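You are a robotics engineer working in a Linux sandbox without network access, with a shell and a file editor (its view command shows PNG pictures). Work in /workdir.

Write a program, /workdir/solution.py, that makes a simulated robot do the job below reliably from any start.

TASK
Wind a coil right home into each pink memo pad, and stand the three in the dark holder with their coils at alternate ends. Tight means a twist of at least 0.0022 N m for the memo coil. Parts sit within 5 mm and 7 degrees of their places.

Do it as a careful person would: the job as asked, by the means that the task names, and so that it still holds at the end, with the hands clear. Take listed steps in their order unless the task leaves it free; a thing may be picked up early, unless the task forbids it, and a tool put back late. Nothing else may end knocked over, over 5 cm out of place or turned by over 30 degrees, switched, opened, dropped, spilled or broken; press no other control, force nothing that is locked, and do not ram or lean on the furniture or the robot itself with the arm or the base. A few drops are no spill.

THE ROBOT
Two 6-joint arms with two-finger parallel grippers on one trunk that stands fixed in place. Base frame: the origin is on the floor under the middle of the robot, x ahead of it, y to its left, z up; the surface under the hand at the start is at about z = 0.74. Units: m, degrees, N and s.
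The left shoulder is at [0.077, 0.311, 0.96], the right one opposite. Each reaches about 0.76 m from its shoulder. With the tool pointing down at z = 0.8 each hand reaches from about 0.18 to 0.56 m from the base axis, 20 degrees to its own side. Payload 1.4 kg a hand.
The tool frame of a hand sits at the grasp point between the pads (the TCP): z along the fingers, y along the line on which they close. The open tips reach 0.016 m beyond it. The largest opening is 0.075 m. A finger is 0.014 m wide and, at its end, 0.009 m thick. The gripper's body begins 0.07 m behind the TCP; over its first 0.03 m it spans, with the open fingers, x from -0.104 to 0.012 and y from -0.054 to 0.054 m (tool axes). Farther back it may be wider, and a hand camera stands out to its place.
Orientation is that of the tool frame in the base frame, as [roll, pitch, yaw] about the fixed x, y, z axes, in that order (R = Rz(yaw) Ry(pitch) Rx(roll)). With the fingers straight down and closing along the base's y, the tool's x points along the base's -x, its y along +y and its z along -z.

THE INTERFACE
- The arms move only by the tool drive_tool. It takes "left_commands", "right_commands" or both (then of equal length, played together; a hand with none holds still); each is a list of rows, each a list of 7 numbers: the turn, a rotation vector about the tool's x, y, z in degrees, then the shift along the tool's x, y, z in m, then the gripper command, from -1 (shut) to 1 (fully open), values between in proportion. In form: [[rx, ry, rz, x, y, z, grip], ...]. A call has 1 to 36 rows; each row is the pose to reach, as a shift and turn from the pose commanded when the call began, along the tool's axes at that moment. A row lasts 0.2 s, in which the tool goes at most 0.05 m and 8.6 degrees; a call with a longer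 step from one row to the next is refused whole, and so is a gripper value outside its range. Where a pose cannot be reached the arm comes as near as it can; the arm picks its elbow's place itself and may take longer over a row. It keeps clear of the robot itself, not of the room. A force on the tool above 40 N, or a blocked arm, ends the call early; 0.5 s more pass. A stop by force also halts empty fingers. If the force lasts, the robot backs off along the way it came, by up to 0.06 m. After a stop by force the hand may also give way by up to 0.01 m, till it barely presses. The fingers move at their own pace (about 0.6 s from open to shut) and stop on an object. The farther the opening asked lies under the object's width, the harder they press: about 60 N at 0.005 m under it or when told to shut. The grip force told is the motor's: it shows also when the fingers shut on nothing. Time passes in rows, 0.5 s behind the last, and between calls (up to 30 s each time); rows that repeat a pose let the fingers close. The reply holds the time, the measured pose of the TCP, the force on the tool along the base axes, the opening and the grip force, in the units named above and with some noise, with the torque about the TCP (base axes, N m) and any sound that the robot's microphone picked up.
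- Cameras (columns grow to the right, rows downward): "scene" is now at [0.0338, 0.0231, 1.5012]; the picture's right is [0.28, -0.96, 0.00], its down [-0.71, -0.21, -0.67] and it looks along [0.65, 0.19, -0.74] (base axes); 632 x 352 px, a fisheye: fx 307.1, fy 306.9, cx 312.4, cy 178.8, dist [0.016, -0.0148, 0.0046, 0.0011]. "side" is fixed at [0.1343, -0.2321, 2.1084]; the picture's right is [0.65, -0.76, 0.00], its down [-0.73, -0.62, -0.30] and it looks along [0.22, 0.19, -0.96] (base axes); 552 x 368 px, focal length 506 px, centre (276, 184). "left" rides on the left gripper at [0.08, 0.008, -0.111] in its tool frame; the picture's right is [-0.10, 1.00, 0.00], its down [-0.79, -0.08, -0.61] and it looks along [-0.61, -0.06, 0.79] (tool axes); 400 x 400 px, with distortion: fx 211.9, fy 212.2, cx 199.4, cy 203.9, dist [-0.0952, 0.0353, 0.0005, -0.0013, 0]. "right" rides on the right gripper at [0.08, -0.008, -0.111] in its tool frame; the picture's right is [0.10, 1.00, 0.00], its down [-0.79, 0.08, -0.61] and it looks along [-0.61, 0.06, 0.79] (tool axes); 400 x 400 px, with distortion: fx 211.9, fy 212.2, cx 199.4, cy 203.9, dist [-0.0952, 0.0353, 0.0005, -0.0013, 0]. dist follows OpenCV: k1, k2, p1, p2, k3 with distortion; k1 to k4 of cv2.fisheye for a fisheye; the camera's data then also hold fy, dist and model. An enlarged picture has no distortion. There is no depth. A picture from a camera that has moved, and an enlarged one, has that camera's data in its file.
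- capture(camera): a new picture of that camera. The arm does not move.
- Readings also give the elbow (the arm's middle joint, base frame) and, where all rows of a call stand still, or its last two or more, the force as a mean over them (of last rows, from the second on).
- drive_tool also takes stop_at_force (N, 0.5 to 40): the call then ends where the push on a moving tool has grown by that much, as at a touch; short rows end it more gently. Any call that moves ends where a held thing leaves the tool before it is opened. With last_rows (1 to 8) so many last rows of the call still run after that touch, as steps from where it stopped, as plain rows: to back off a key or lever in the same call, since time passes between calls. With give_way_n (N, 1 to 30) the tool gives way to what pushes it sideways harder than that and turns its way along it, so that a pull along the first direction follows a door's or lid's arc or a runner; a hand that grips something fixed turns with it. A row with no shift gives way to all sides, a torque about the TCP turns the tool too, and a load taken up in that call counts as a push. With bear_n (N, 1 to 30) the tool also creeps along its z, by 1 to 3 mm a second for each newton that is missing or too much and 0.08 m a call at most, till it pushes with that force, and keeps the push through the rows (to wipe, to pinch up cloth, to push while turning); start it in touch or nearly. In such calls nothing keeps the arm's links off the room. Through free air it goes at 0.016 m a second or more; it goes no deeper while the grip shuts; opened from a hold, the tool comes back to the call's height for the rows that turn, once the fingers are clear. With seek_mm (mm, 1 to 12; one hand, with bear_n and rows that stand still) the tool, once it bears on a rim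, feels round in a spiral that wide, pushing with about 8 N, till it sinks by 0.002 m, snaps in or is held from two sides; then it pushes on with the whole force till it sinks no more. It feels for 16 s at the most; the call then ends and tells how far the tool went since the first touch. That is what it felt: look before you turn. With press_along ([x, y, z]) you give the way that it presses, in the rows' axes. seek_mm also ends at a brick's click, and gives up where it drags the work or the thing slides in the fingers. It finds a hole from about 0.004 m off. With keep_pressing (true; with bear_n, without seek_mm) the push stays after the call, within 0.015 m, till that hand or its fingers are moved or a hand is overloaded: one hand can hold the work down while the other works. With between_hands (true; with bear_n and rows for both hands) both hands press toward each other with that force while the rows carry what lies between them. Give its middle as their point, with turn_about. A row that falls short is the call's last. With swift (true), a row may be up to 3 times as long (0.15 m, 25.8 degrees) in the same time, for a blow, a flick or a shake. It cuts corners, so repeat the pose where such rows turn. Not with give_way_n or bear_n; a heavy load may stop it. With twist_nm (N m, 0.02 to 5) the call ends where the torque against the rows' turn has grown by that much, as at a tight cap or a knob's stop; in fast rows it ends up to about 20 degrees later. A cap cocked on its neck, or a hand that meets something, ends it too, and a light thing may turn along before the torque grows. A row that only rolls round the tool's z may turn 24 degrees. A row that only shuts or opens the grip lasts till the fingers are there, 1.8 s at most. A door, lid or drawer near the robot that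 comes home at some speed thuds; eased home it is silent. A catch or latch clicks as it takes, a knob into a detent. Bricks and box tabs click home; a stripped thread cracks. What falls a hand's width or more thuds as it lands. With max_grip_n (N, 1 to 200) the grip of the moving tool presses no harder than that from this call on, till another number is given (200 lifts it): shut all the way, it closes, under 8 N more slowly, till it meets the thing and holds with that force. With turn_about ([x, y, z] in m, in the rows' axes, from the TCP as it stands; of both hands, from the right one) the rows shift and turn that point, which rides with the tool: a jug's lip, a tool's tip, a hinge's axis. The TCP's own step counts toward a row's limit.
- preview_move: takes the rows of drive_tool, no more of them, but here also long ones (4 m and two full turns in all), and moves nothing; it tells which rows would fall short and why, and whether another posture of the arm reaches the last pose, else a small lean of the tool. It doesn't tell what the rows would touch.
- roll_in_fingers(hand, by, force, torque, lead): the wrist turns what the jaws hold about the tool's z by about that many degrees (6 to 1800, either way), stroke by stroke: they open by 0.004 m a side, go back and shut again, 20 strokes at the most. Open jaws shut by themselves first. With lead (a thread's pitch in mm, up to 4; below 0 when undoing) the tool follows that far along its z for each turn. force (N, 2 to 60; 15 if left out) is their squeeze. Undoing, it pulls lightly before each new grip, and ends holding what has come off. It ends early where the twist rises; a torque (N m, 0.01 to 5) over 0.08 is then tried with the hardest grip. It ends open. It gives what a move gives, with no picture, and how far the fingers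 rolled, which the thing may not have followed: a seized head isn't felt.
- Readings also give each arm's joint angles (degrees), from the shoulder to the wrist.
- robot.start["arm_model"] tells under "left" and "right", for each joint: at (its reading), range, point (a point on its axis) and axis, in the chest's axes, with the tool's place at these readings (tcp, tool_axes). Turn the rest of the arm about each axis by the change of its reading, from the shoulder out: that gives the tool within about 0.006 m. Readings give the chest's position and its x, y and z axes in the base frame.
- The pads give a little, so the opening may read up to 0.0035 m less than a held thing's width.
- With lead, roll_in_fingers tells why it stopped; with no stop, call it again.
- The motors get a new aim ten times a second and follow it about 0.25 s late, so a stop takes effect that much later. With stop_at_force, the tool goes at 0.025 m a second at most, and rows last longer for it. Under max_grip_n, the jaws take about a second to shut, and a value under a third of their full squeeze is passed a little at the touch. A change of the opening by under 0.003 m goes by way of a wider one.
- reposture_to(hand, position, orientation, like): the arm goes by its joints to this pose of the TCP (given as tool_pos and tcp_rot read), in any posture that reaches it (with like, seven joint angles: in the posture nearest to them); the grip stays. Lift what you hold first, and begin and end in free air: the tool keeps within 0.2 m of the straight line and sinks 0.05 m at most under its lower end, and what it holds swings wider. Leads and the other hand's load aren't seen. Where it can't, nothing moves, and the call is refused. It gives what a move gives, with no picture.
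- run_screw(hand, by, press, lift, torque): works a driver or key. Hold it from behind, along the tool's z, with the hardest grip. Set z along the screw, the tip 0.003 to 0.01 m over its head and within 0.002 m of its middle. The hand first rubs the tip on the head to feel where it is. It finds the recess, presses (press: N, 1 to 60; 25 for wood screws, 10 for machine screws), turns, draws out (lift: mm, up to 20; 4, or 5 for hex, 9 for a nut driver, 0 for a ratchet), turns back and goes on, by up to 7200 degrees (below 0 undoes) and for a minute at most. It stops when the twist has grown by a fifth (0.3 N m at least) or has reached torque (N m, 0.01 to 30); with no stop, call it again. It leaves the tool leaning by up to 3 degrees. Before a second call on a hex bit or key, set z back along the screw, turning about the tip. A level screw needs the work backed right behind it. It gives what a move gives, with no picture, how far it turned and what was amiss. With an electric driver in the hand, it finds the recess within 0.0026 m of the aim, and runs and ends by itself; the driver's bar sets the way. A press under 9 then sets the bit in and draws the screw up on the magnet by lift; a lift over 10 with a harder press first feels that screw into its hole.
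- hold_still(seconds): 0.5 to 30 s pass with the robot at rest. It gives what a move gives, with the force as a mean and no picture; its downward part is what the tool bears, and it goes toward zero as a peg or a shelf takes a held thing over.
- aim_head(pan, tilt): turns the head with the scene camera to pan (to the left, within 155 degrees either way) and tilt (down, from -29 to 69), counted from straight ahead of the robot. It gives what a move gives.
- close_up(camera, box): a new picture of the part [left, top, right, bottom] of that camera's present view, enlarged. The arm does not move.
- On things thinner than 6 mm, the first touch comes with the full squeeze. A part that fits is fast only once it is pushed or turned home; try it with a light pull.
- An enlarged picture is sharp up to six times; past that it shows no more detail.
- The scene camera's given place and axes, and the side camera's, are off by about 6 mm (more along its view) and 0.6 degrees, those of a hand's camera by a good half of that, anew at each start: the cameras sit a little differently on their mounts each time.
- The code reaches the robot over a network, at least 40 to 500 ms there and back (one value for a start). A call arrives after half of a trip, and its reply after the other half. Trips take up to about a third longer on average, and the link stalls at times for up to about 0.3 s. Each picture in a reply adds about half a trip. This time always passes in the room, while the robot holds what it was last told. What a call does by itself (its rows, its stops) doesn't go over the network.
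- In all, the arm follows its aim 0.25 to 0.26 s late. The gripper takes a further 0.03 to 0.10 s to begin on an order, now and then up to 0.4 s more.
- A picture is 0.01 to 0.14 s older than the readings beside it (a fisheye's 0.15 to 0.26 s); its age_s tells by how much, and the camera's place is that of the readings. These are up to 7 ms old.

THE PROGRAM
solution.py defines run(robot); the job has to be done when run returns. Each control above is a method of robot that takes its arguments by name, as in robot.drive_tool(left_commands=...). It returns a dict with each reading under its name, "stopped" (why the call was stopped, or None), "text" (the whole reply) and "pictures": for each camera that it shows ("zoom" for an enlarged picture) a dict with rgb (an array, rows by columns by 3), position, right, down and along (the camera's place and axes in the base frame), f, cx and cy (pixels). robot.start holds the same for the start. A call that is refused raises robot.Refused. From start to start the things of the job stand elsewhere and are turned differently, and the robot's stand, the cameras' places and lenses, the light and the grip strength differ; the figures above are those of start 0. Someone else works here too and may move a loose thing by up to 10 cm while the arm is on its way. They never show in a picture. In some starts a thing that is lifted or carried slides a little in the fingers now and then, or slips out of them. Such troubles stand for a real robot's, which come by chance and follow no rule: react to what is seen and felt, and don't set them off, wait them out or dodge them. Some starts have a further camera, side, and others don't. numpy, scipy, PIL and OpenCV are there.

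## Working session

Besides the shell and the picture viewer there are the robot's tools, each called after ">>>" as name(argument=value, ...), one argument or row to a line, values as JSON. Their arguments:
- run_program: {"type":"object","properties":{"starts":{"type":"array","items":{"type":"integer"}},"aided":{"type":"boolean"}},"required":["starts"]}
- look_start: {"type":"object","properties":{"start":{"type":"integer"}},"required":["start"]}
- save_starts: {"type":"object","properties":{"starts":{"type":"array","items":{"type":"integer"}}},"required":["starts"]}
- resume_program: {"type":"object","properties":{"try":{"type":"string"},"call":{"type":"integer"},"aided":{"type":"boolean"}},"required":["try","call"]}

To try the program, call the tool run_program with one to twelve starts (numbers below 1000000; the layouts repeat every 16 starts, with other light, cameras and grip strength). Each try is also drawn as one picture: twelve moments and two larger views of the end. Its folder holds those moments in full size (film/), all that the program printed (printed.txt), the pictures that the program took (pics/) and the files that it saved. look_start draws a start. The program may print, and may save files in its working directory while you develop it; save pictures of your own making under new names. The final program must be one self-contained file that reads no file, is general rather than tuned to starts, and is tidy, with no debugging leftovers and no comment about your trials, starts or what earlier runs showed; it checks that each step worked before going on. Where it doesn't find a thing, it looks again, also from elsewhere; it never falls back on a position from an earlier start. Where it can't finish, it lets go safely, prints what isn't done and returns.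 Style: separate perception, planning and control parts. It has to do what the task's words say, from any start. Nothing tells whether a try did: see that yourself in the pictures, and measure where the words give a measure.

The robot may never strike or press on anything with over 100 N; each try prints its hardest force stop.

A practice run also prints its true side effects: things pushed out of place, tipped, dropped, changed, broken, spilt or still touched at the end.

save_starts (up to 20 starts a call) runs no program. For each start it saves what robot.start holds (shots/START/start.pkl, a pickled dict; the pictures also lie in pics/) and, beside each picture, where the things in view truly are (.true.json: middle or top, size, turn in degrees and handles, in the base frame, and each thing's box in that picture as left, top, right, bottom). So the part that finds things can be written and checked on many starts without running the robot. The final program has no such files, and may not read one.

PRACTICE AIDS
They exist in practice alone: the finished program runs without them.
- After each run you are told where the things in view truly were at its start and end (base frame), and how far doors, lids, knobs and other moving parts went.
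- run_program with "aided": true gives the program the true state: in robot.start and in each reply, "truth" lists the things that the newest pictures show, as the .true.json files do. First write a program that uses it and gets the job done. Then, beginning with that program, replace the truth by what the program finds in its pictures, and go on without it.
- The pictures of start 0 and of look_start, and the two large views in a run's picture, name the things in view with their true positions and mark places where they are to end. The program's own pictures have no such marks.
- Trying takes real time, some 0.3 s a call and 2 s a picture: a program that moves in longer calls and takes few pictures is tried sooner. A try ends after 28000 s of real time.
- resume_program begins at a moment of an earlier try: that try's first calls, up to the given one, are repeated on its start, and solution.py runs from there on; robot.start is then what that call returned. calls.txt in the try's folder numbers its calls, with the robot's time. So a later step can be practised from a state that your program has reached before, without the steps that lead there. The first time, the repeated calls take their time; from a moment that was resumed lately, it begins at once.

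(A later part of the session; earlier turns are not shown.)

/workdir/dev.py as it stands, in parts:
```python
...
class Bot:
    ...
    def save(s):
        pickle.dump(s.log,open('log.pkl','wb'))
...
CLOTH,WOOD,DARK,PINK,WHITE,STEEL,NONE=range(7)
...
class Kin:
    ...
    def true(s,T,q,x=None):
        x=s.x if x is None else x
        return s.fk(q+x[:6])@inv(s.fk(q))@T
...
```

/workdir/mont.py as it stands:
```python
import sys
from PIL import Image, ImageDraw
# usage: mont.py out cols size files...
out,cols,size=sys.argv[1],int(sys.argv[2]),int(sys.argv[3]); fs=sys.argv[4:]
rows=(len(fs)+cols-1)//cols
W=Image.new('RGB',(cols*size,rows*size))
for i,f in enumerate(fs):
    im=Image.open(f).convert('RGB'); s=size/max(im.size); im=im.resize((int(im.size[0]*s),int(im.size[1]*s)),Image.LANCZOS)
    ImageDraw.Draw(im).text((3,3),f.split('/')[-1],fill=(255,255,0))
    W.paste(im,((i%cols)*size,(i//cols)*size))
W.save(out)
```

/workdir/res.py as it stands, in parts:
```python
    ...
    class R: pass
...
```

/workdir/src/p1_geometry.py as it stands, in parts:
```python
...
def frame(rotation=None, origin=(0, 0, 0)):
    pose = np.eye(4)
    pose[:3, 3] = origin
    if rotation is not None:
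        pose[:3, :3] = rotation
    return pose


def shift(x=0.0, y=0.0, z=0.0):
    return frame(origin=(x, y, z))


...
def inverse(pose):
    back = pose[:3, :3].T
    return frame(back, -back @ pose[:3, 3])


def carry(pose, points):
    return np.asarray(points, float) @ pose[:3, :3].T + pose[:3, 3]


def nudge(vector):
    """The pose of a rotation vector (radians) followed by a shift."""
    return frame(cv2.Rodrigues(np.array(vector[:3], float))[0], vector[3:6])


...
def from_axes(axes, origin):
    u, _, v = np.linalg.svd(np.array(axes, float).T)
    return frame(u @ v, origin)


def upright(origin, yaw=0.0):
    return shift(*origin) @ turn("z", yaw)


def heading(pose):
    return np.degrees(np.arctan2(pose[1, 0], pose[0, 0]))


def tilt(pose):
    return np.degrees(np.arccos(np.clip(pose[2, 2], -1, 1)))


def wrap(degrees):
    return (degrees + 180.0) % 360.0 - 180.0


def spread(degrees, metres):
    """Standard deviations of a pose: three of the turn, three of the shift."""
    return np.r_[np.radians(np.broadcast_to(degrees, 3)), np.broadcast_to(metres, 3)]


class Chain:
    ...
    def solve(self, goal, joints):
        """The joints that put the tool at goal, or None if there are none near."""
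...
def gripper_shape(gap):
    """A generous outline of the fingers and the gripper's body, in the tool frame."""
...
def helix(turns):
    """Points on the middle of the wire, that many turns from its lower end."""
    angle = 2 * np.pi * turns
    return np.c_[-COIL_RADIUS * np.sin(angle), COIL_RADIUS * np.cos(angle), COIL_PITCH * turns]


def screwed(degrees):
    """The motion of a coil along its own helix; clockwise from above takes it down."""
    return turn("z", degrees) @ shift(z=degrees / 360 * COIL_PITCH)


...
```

```bash
cd /workdir/src && cat > p2_perception.py <<'EOF'


# ---------------------------------------------------------------------------
# Perception: pictures
# ---------------------------------------------------------------------------

def chroma(rgb):
    """Colour without brightness: red against blue, and purple against green."""
    share = (rgb + 6.0) / (rgb + 6.0).sum(axis=-1, keepdims=True)
    return np.stack([share[..., 0] - share[..., 2],
                     (share[..., 0] + share[..., 2]) / 2 - share[..., 1]], axis=-1)


TONES = chroma(COLOURS)


def picture_pose(picture):
    return from_axes([picture[axis] for axis in ("right", "down", "along")], picture["position"])


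class View:
    """A picture and its lens. Points and rays are in the frame of the camera."""

    def __init__(self, picture, camera_pose):
        self.rgb = np.asarray(picture["rgb"], np.float32)
        self.size = np.array(self.rgb.shape[1::-1])
        self.axes = camera_pose[:3, :3].T @ picture_pose(picture)[:3, :3]
        self.focal = np.array([picture["f"], picture.get("fy", picture["f"])])
        self.centre = np.array([picture["cx"], picture["cy"]]) - 0.5
        self.lens, self.dist = picture.get("model"), picture.get("dist")

    def _distort(self, flat):
        square = (flat ** 2).sum(axis=-1, keepdims=True)
        if self.lens == "fisheye":
            radius = np.sqrt(square) + 1e-12
            angle = np.arctan(radius)
            return flat * angle / radius * np.polyval([*self.dist[::-1], 1.0], angle ** 2)
        if self.lens is not None:
            k1, k2, p1, p2, k3 = self.dist
            skew = 2 * (flat @ [p2, p1])[..., None] * flat + square * [p2, p1]
            return flat * np.polyval([k3, k2, k1, 1.0], square) + skew
        return flat

    def pixels(self, points):
        points = points @ self.axes
        flat = np.clip(points[..., :2] / np.maximum(points[..., 2:], 1e-3), -4, 4)
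        return self._distort(flat) * self.focal + self.centre

    def rays(self, pixels):
        seen = (np.asarray(pixels, float) - self.centre) / self.focal
        flat = seen.copy()
        for _ in range(25 if self.lens else 0):
            flat = np.clip(flat + seen - self._distort(flat), -4, 4)
        return np.concatenate([flat, np.ones_like(flat[..., :1])], axis=-1) @ self.axes.T

    def shows(self, points, border=5):
        pixels = self.pixels(points)
        return (points[..., 2] > 0.03) & ((pixels > border) & (pixels < self.size - 1 - border)).all(axis=-1)

    def across(self, points, tangents):
        """Pixels of points on a curve, the curve's normals there, and its foreshortening."""
        pixels = self.pixels(points)
        along = self.pixels(points + 0.1 * MM * tangents) - pixels
        length = np.maximum(np.linalg.norm(along, axis=1), 1e-9)
        return (pixels, np.c_[-along[:, 1], along[:, 0]] / length[:, None],
                length * points[:, 2] / (0.1 * MM * self.focal[0]))


def sample(image, pixels):
    """An image's values between its pixels."""
    if image.ndim == 3:
        return np.stack([sample(image[..., k], pixels) for k in range(image.shape[2])], axis=-1)
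    return map_coordinates(image, [pixels[..., 1], pixels[..., 0]], order=1, mode="nearest")


def nearest(image, pixels):
    spot = np.clip(np.rint(pixels).astype(int), 0, np.array(image.shape[1::-1]) - 1)
    return image[spot[..., 1], spot[..., 0]]


def cast(scene, rays):
    """Depth and material along rays from the camera; scene maps names to (shape, pose)."""
    depth, material = np.full(len(rays), np.inf), np.full(len(rays), CLOTH)
    for shape, pose in scene.values():
        met, made_of = shape.cast(inverse(pose)[:3, 3], rays @ pose[:3, :3])
        material = np.where(met < depth, made_of, material)
        depth = np.minimum(met, depth)
    return depth, material


# The pictures of one camera from one place, with the readings that go with them.
Sight = namedtuple("Sight", "camera pose views arms")
ArmState = namedtuple("ArmState", "tool joints gap")
Edges = namedtuple("Edges", "points pixels normals before after")


class Marks(namedtuple("Marks", "view name points normals found sought")):
    """Points of a thing's outline, and where across the outline a picture shows them."""

    def errors(self, pose):
        """The misses, in units of what may be expected of a true mark."""
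        points = carry(pose, self.points)
        noise = np.hypot(0.4, 0.15 * MM * self.view.focal[0] / np.maximum(points[:, 2], 0.05))
        return ((self.view.pixels(points) - self.found) * self.normals).sum(axis=1) / noise


def expected_edges(view, scene, name, side=2.0):
    """The parts of a thing's outline that should show between two different colours."""
    shape, pose = scene[name]
    points = carry(pose, shape.points)
    pixels, normals, length = view.across(points, shape.tangents @ pose[:3, :3].T)
    keep = np.flatnonzero(view.shows(points) & (length > 0.2))
    keep = keep[cast(scene, points[keep])[0] > 0.995]
    far_a, a, b, far_b = (cast(scene, view.rays(pixels[keep] + step * normals[keep]))[1]
                          for step in (-side, -0.3, 0.3, side))
    clear = (far_a == a) & (far_b == b) & (a != HIDDEN) & (b != HIDDEN)
    clear &= np.linalg.norm(TONES[a] - TONES[b], axis=1) > 0.1
    keep = keep[clear]
    return Edges(shape.points[keep], pixels[keep], normals[keep], a[clear], b[clear])


def find_edges(view, scene, name, reach):
    """Look across each expected edge, up to reach pixels, for its change of colour."""
    edges = expected_edges(view, scene, name)
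    steps = np.arange(-reach - 3, reach + 3.01, 0.5)
    profile = sample(view.rgb, edges.pixels[:, None] + steps[:, None] * edges.normals[:, None])
    tone, before, after = chroma(profile), TONES[edges.before, None], TONES[edges.after, None]
    level = (tone * (after - before)).sum(axis=2) / ((after - before) ** 2).sum(axis=2)
    rise, steep = level[:, 8:] - level[:, :-8], level[:, 5:-3] - level[:, 3:-5]
    miss = np.linalg.norm(tone[:, :-8] - before, axis=2) + np.linalg.norm(tone[:, 8:] - after, axis=2)
    score = np.minimum(rise, 1) + steep - 1.5 * miss - 0.2 * (steps[4:-4] / reach) ** 2
    rows, best = np.arange(len(score)), score[:, 2:-2].argmax(axis=1) + 2
    good = (rise[rows, best] > 0.4) & (miss[rows, best] < 0.3)
    offset = steps[best + 4]
    for _ in range(2):
        middle = np.clip(np.rint((offset - steps[0]) * 2).astype(int), 4, len(steps) - 5)
        window = profile[rows[:, None], middle[:, None] + np.arange(-4, 5)]
        change = window[:, -1:] - window[:, :1]
        part = ((window - window[:, :1]) * change).sum(axis=2) / np.maximum((change ** 2).sum(axis=2), 1)
        below = (part[:, 1:-1] < 0.5).sum(axis=1)
        low, high = part[rows, below], part[rows, below + 1]
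        offset = steps[middle] + (below - 4 + np.clip((0.5 - low) / np.maximum(high - low, 1e-3), 0, 1)) / 2
    good &= np.linalg.norm(change[:, 0], axis=1) > 20
    found = edges.pixels + offset[:, None] * edges.normals
    return Marks(view, name, edges.points[good], edges.normals[good], found[good], len(good))


def best_turn(view, scene, names, reach):
    """The turn of the camera, up to reach radians, that best lays the outlines on the picture."""
    edges = Edges(*map(np.concatenate, zip(*(expected_edges(view, scene, name, 3.0) for name in names))))
    if len(edges.points) == 0:
        return np.eye(4)
    tone = chroma(cv2.GaussianBlur(view.rgb, (0, 0), 1.0))
    likeness = np.exp(-((tone[:, :, None] - TONES) ** 2).sum(axis=-1) / (2 * 0.09 ** 2))
    every = slice(None, None, max(1, len(edges.points) // 150))
    sides = [(view.rays(edges.pixels + step * edges.normals)[every], material[every])
             for step, material in ((-3, edges.before), (3, edges.after))]
    angles = np.arange(-reach, reach, 2.0 / view.focal[0])
    turns = Rotation.from_rotvec(list(product(angles, angles, (-reach / 3, 0, reach / 3)))).as_matrix()
    score = 1.0
    for rays, material in sides:
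        spot = np.clip(np.rint(view.pixels(rays @ turns)).astype(int), 0, view.size - 1)
        score = score * likeness[spot[..., 1], spot[..., 0], material]
    return frame(turns[score.mean(axis=1).argmax()])


Fit = namedtuple("Fit", "values information agreeing sought")


def adjust(find, poses_of, mean, information, values, reaches):
    """Robust least squares between a prior and the marks that find() gives at ever smaller reach."""
    for reach in reaches:
        marks = find(values, reach)

        def errors(trial):
            poses = poses_of(trial)
            return np.concatenate([group.errors(poses[group.name]) for group in marks])

        misses = errors(values)
        slope = np.stack([(errors(values + 1e-6 * unit) - misses) / 1e-6
                          for unit in np.eye(len(values))], axis=1)
        share = min(1.0, 60 / max(len(misses), 1))
        for step in range(7):
            weights = share / (1 + (misses / max(1.5, 2.5 * reach * 0.6 ** step)) ** 2) ** 2
            total = information + slope.T @ (slope * weights[:, None])
            values = values - np.linalg.solve(total, slope.T @ (weights * misses) + information @ (values - mean))
            misses = errors(values)
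    return Fit(values, total, int((abs(misses) < 2.5).sum()), sum(group.sought for group in marks))


# ---------------------------------------------------------------------------
# Perception: pads and coils
# ---------------------------------------------------------------------------

def fit_pad(views, scene, guess, doubt):
    """A pad's pose in the camera's frame, or None if the pictures show none near the guess."""
    def find(values, reach):
        staged = {**scene, "pad": (PAD, guess @ nudge(values))}
        return [find_edges(view, staged, "pad", reach) for view in (views[:1] if reach > 5 else views)]

    fit = adjust(find, lambda values: {"pad": guess @ nudge(values)},
                 np.zeros(6), np.diag(doubt ** -2), np.zeros(6), (9, 6, 5, 3, 2))
    LOG("   pad", fit.agreeing, fit.sought)
    return guess @ nudge(fit.values) if fit.agreeing > max(20, 0.45 * fit.sought) else None


class WireImage:
    """How much each pixel of a view looks like dark wire at a given distance."""

    STEPS = 36

    def __init__(self, view, scene, distance):
        self.view, self.scene = view, scene
        self.width = WIRE * view.focal[0] / distance
        bright = cv2.GaussianBlur(view.rgb.max(axis=2), (0, 0), 0.6)
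        size = 2 * int(1.5 * self.width + 0.5) + 1
        ground = cv2.morphologyEx(bright, cv2.MORPH_CLOSE, cv2.getStructuringElement(cv2.MORPH_ELLIPSE, (size, size)))
        dark = np.clip((ground - bright) / (ground + 10) / 0.45, 0, 1)
        self.dark = cv2.GaussianBlur(dark, (0, 0), 0.3 * self.width)

    def _open_to_view(self, points):
        depth, behind = cast(self.scene, points)
        return self.view.shows(points) & (depth > 1.01) & (behind != HIDDEN)

    def best_shift(self, pose, reach):
        """The pose within reach of the given one whose helix covers the most wire, and its score."""
        points = carry(pose, helix(np.arange(0, COIL_TURNS, 1 / 17)))
        points = points[self._open_to_view(points)]
        if len(points) < 20:
            return 0.0, pose
        sideways = np.arange(-reach, reach + 1e-6, 0.75 * MM)
        shifts = np.array(list(product(sideways, sideways, np.arange(-5, 5) * COIL_PITCH / 10))) @ pose[:3, :3].T
        score = nearest(self.dark, self.view.pixels(points + shifts[:, None])).mean(axis=1)
        return score.max(), shift(*shifts[score.argmax()]) @ pose

    def find_wire(self, pose, reach):
        """Look across the helix, where it does not cross itself, for the middle of the wire."""
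        turns = np.arange(0.1, COIL_TURNS - 0.1, 1 / self.STEPS)
        points = carry(pose, helix(turns))
        tangents = carry(pose, helix(turns + 1e-3)) - points
        pixels, normals, _ = self.view.across(points, tangents / np.linalg.norm(tangents, axis=1)[:, None])
        near = np.linalg.norm(pixels[:, None] - pixels, axis=2) < 1.3 * self.width
        keep = self._open_to_view(points) & ~(near & (abs(turns[:, None] - turns) > 0.2)).any(axis=1)
        pixels, normals = pixels[keep], normals[keep]
        steps = np.linspace(-1, 1, 21) * reach * self.width / 4
        profile = sample(self.dark, pixels[:, None] + steps[:, None] * normals[:, None])
        rows, best = np.arange(len(profile)), profile[:, 1:-1].argmax(axis=1) + 1
        left, peak, right = (profile[rows, best + k] for k in (-1, 0, 1))
        good = (peak > 0.4) & (peak >= left) & (peak >= right)
        offset = steps[best] + (steps[1] - steps[0]) * (right - left) / np.maximum(4 * peak - 2 * (left + right), 1e-6)
        found = pixels + offset[:, None] * normals
        return Marks(self.view, "coil", helix(turns[keep][good]), normals[good], found[good], len(good))

    def best_ends(self, pose):
        """Screw the pose along its helix until the ends match; also tells how plain they are."""
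        spare, length = 3 * self.STEPS, COIL_TURNS * self.STEPS
        points = carry(pose, helix(np.arange(-spare, length + spare) / self.STEPS))
        evidence = np.clip(sample(self.dark, self.view.pixels(points)) - 0.45, -0.3, 0.3) / 0.3
        score = np.convolve(evidence * self._open_to_view(points), np.ones(length), "valid")
        degrees = np.arange(-spare, spare + 1) * 360 / self.STEPS
        best = (score - abs(degrees) / 360).argmax()
        return pose @ screwed(degrees[best]), score[best] - score[abs(degrees - degrees[best]) >= 50].max()


Coil = namedtuple("Coil", "pose ends_seen")


def fit_coil(view, scene, guesses, reach=4.5 * MM):
    """A coil's pose in the camera's frame, or None if the picture shows none near a guess."""
    middle = shift(z=COIL_LENGTH / 2)
    image = WireImage(view, scene, (guesses[0] @ middle)[2, 3])
    pose = max((image.best_shift(guess, reach) for guess in guesses), key=lambda pair: pair[0])[1]
    for reaches in ((4, 4, 3), (3, 2)):
        def poses_of(values, pivot=pose @ middle):
            return {"coil": pivot @ nudge(values) @ inverse(middle)}

        fit = adjust(lambda values, span: [image.find_wire(poses_of(values)["coil"], span)], poses_of,
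                     np.zeros(6), np.diag(spread((4, 4, 0.5), 3 * MM) ** -2), np.zeros(6), reaches)
        pose, plainness = image.best_ends(poses_of(fit.values)["coil"])
    LOG("   coil", fit.agreeing, fit.sought, round(plainness, 1))
    return Coil(pose, plainness > 1.0) if fit.agreeing > max(25, 0.6 * fit.sought) else None
EOF
cat > ../build.sh <<'EOF'
#!/bin/bash
# usage: build.sh out [extra files]
cd /workdir; out=$1; shift
cat src/p[1-9]_*.py "$@" > $out
EOF
chmod +x ../build.sh; cd ..; cat > src/log0.py <<'EOF'

LOG = print
EOF
./build.sh prog.py src/log0.py; cat > tc.py <<'EOF'
import pickle,glob,sys,time,os
from prog import *
import prog, dev
from PIL import Image
np.set_printoptions(precision=2,suppress=True,linewidth=200)
def load(f):
    d=pickle.load(open(f,'rb')); p=dict(d['pic']); p['rgb']=np.array(Image.open(f[:-4]+'.png')); return d,p
st=pickle.load(open('shots/10/start.pkl','rb'))
k=dev.Kin(st,'left'); k.x=np.array(pickle.load(open('runs/007_start10/x.pkl','rb')))
def draw(view,P,col,img):
    for u in view.pixels(P): cv2.circle(img,(int((u[0]+.5)*2*16-8),int((u[1]+.5)*2*16-8)),12,col,-1,cv2.LINE_AA,4)
def setup(f):
    d,p=load(f); s=d['state']
    T=frame(Rotation.from_euler('xyz',s['left_tcp_rot'],degrees=True).as_matrix(),s['left_tool_pos']); q=np.radians(s['left_joint angles'])[dev.JJ]
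    Tt=k.true(T,q); Tc=Tt@inverse(T)@picture_pose(p)@nudge(k.x[6:]); v=View(p,picture_pose(p)); I=inverse(Tc)
    X,Y=.465,.18
    scene={'rack':(FIXTURES['rack'],I@shift(X,Y,.752)),'board':(FIXTURES['board'],I@shift(X+.01,Y+.17,.752)),'left':(gripper_shape(s['left_finger_gap']),I@Tt)}
    for j in range(3): scene[f'pad{j}']=(PAD,I@shift(X,Y,.752)@RACK_SLOTS[j])
    return d,v,Tc,Tt,scene
if __name__=='__main__':
  files=['runs/007_start10/g%d.pkl'%i for i in range(4)]+sorted(glob.glob('runs/008_start10/*h.pkl'))+sorted(glob.glob('runs/010_start10/*h.pkl'))
  out=[]
  for f in files:
    d,v,Tc,Tt,scene=setup(f)
    c=min([t for t in d['truth'] if 'coil' in t['name']],key=lambda t:np.linalg.norm(np.array(t['centre'])-Tt[:3,3]))
    G=upright(np.array(c['centre'])-[0,0,.038],c['yaw']+90); t0=time.time()
    r=fit_coil(v,scene,[inverse(Tc)@G])
    if r is None: print(f,'none'); P=inverse(Tc)@G
    else:
        W=Tc@r.pose; P=r.pose
        print(f,'d',(carry(W,[0,0,.038])-c['centre'])*1e3,'yaw %.0f'%wrap(heading(W)-c['yaw']-90),'tilt %.1f'%tilt(W),c['tilt'],c['foot_top_z'],'%.2fs'%(time.time()-t0))
    img=cv2.resize(v.rgb.astype(np.uint8),None,fx=2,fy=2,interpolation=cv2.INTER_CUBIC)
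    g=np.stack(np.meshgrid(np.arange(0,400,6),np.arange(0,400,6)),-1).reshape(-1,2); R=v.rays(g); draw(v,R[cast(scene,R)[1]==HIDDEN],(255,255,0),img)
    draw(v,carry(P,helix(np.arange(0,10.001,1/36))),(0,255,0),img); out.append(img)
  sel=[out[i] for i in (0,1,2,3,5,9,12,len(out)-1)]
  Image.fromarray(np.vstack([np.hstack(sel[:4]),np.hstack(sel[4:])])).resize((2000,1000),Image.LANCZOS).save('/tmp/m1.png')
EOF
python3 tc.py
```

```text
   coil 106 129 0.9
runs/007_start10/g0.pkl d [ 1.68  0.11 -0.96] yaw 90 tilt 0.6 0 [0.752, 0.828] 0.25s
   coil 89 112 1.5
runs/007_start10/g1.pkl d [ 2.02  0.62 -0.26] yaw 110 tilt 0.2 0 [0.753, 0.829] 0.17s
   coil 101 118 4.2
runs/007_start10/g2.pkl d [ 2.12  0.61 -1.92] yaw -0 tilt 0.5 0 [0.824, 0.901] 0.12s
   coil 97 100 1.1
runs/007_start10/g3.pkl d [ 2.81 -0.66 -5.64] yaw -170 tilt 0.0 0 [0.821, 0.897] 0.12s
   coil 93 94 1.0
runs/008_start10/d0h.pkl d [ 3.02  0.22 -7.38] yaw 130 tilt 0.3 0 [0.813, 0.889] 0.13s
   coil 93 94 1.0
runs/008_start10/d1h.pkl d [ 1.96  0.54 -6.84] yaw 130 tilt 0.4 0 [0.811, 0.887] 0.12s
   coil 88 90 2.5
runs/008_start10/d2h.pkl d [ 2.34  0.15 -7.33] yaw 130 tilt 0.4 1 [0.807, 0.884] 0.19s
   coil 89 90 1.7
runs/008_start10/d3h.pkl d [ 2.56  0.3  -6.9 ] yaw 130 tilt 0.1 0 [0.807, 0.884] 0.12s
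   coil 92 97 1.3
runs/008_start10/t0h.pkl d [ 2.19 -1.51 -7.19] yaw -170 tilt 0.9 1 [0.807, 0.883] 0.12s
   coil 104 104 0.4
runs/008_start10/t1h.pkl d [ 0.35 -1.57 -3.03] yaw 10 tilt 0.9 1 [0.806, 0.882] 0.12s
   coil 97 98 5.0
runs/008_start10/t2h.pkl d [-1.83 -0.4  -6.64] yaw 180 tilt 0.7 1 [0.805, 0.881] 0.12s
   coil 79 81 2.9
runs/010_start10/t0h.pkl d [-1.56 -0.2  -1.15] yaw 40 tilt 0.3 0 [0.784, 0.86] 0.10s
   coil 69 69 3.9
runs/010_start10/t1h.pkl d [-2.39 -0.92 -2.62] yaw -20 tilt 0.2 0 [0.779, 0.855] 0.12s
   coil 48 49 -0.5
runs/010_start10/t2h.pkl d [-2.53 -1.18 -2.44] yaw -0 tilt 0.1 0 [0.775, 0.851] 0.12s
   coil 46 47 4.7
runs/010_start10/t3h.pkl d [-1.5   0.15 -2.55] yaw -0 tilt 0.3 0 [0.772, 0.848] 0.11s
   coil 48 49 2.6
runs/010_start10/t4h.pkl d [-2.21 -0.97 -4.77] yaw -130 tilt 0.2 0 [0.767, 0.843] 0.11s
   coil 45 46 5.2
runs/010_start10/t5h.pkl d [-2.2  -0.03 -1.69] yaw -0 tilt 0.4 0 [0.762, 0.838] 0.10s
   coil 55 56 0.3
runs/010_start10/t6h.pkl d [-2.28 -0.5  -2.36] yaw 10 tilt 0.3 0 [0.758, 0.834] 0.14s
   coil 83 88 4.2
runs/010_start10/t7_0h.pkl d [ 1.56  1.56 -1.27] yaw 30 tilt 0.2 0 [0.756, 0.832] 0.18s
   coil 67 68 3.8
runs/010_start10/t7_1h.pkl d [ 0.71 -0.52 -1.27] yaw 70 tilt 0.4 1 [0.754, 0.831] 0.11s
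   coil 46 48 0.9
runs/010_start10/t7_2h.pkl d [-1.76 -1.49 -1.98] yaw 10 tilt 0.2 0 [0.754, 0.83] 0.10s
   coil 90 92 4.1
runs/010_start10/t8_0h.pkl d [ 0.99  0.59 -1.41] yaw 10 tilt 0.2 0 [0.754, 0.83] 0.19s
   coil 67 67 3.4
runs/010_start10/t8_1h.pkl d [ 0.59 -1.38 -0.66] yaw 80 tilt 0.1 0 [0.754, 0.83] 0.11s
   coil 50 51 0.0
runs/010_start10/t8_2h.pkl d [-2.52 -1.66 -1.66] yaw 30 tilt 1.9 2 [0.754, 0.831] 0.11s
   coil 91 93 4.1
runs/010_start10/t9_0h.pkl d [ 1.1   0.41 -1.19] yaw 10 tilt 0.3 0 [0.754, 0.83] 0.21s
   coil 67 67 3.9
runs/010_start10/t9_1h.pkl d [ 0.48 -1.14 -0.28] yaw 50 tilt 0.1 1 [0.754, 0.83] 0.11s
   coil 53 55 0.6
runs/010_start10/t9_2h.pkl d [-2.07 -0.29 -2.26] yaw 10 tilt 1.7 2 [0.754, 0.831] 0.10s
```

View /tmp/m1.png

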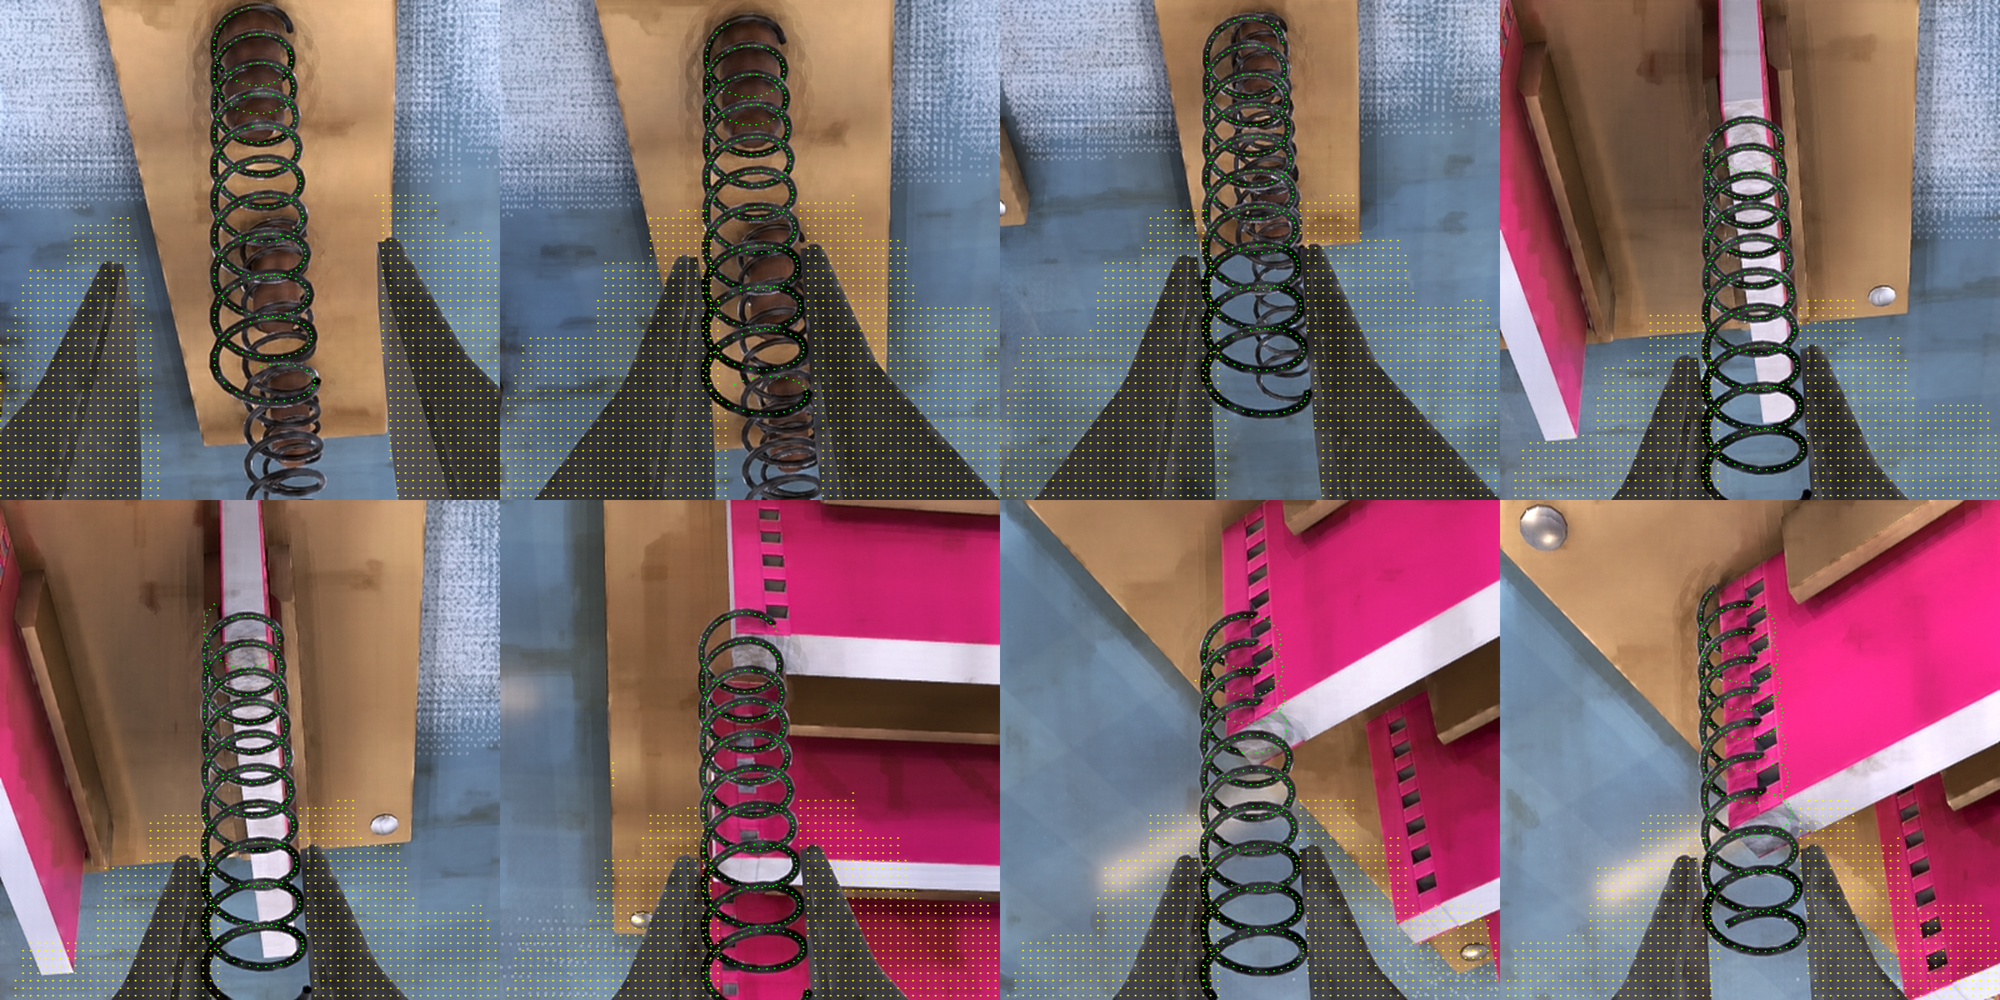

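```bash
cd /workdir && cat > tf.py <<'EOF'
import pickle
from prog import *
from PIL import Image
acc={h:[] for h in HANDS}
for s in range(16):
    st=pickle.load(open(f'shots/{s}/start.pkl','rb'))
    for h in HANDS:
        p=st['pictures'][h]; v=View(p,picture_pose(p))
        T=frame(Rotation.from_euler('xyz',st[h+'_tcp_rot'],degrees=True).as_matrix(),st[h+'_tool_pos'])
        M=inverse(picture_pose(p))@T
        if s==0: v0=v; acc[h+'M']=M; acc[h+'v']=v
        g=np.stack(np.meshgrid(np.arange(400),np.arange(400)),-1).astype(float)
        R=acc[h+'v'].rays(g)
        img=sample(v.rgb,v.pixels(R))
        acc[h].append(img)
out=[]
for h in HANDS:
    m=np.median(acc[h],0); m=np.clip(m*1.6,0,255).astype(np.uint8); S=4
    m=cv2.resize(m,None,fx=S,fy=S,interpolation=cv2.INTER_CUBIC)
    v=acc[h+'v'];M=acc[h+'M']
    for sgn in(-1,1):
      for x,z,y,c in [(0,16,0,(255,0,0)),(7,16,0,(0,255,0)),(-7,16,0,(0,255,255)),(7,0,0,(0,255,0)),(7,-20,0,(0,255,0)),(7,-40,0,(0,255,0)),(7,-60,0,(0,255,0)),(7,16,4,(255,0,255)),(7,0,9,(255,0,255)),(7,-20,15,(255,0,255)),(-20,0,0,(255,255,0)),(-35,-20,0,(255,255,0)),(-50,-40,0,(255,255,0))]:
        u=(v.pixels(carry(M,np.array([x,sgn*(37.5+y),z])*MM))+.5)*S-.5
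        cv2.circle(m,(int(u[0]),int(u[1])),4,c,-1)
    out.append(m[500:1500])
Image.fromarray(np.vstack(out)).save('/tmp/m1.png')
EOF
python3 tf.py; python3 mont.py /tmp/m2.png 4 500 runs/011_start10/f{75,45,15,0}.png runs/011_start10/f{75,45,15,0}z.png
```

```text
(no output)
```

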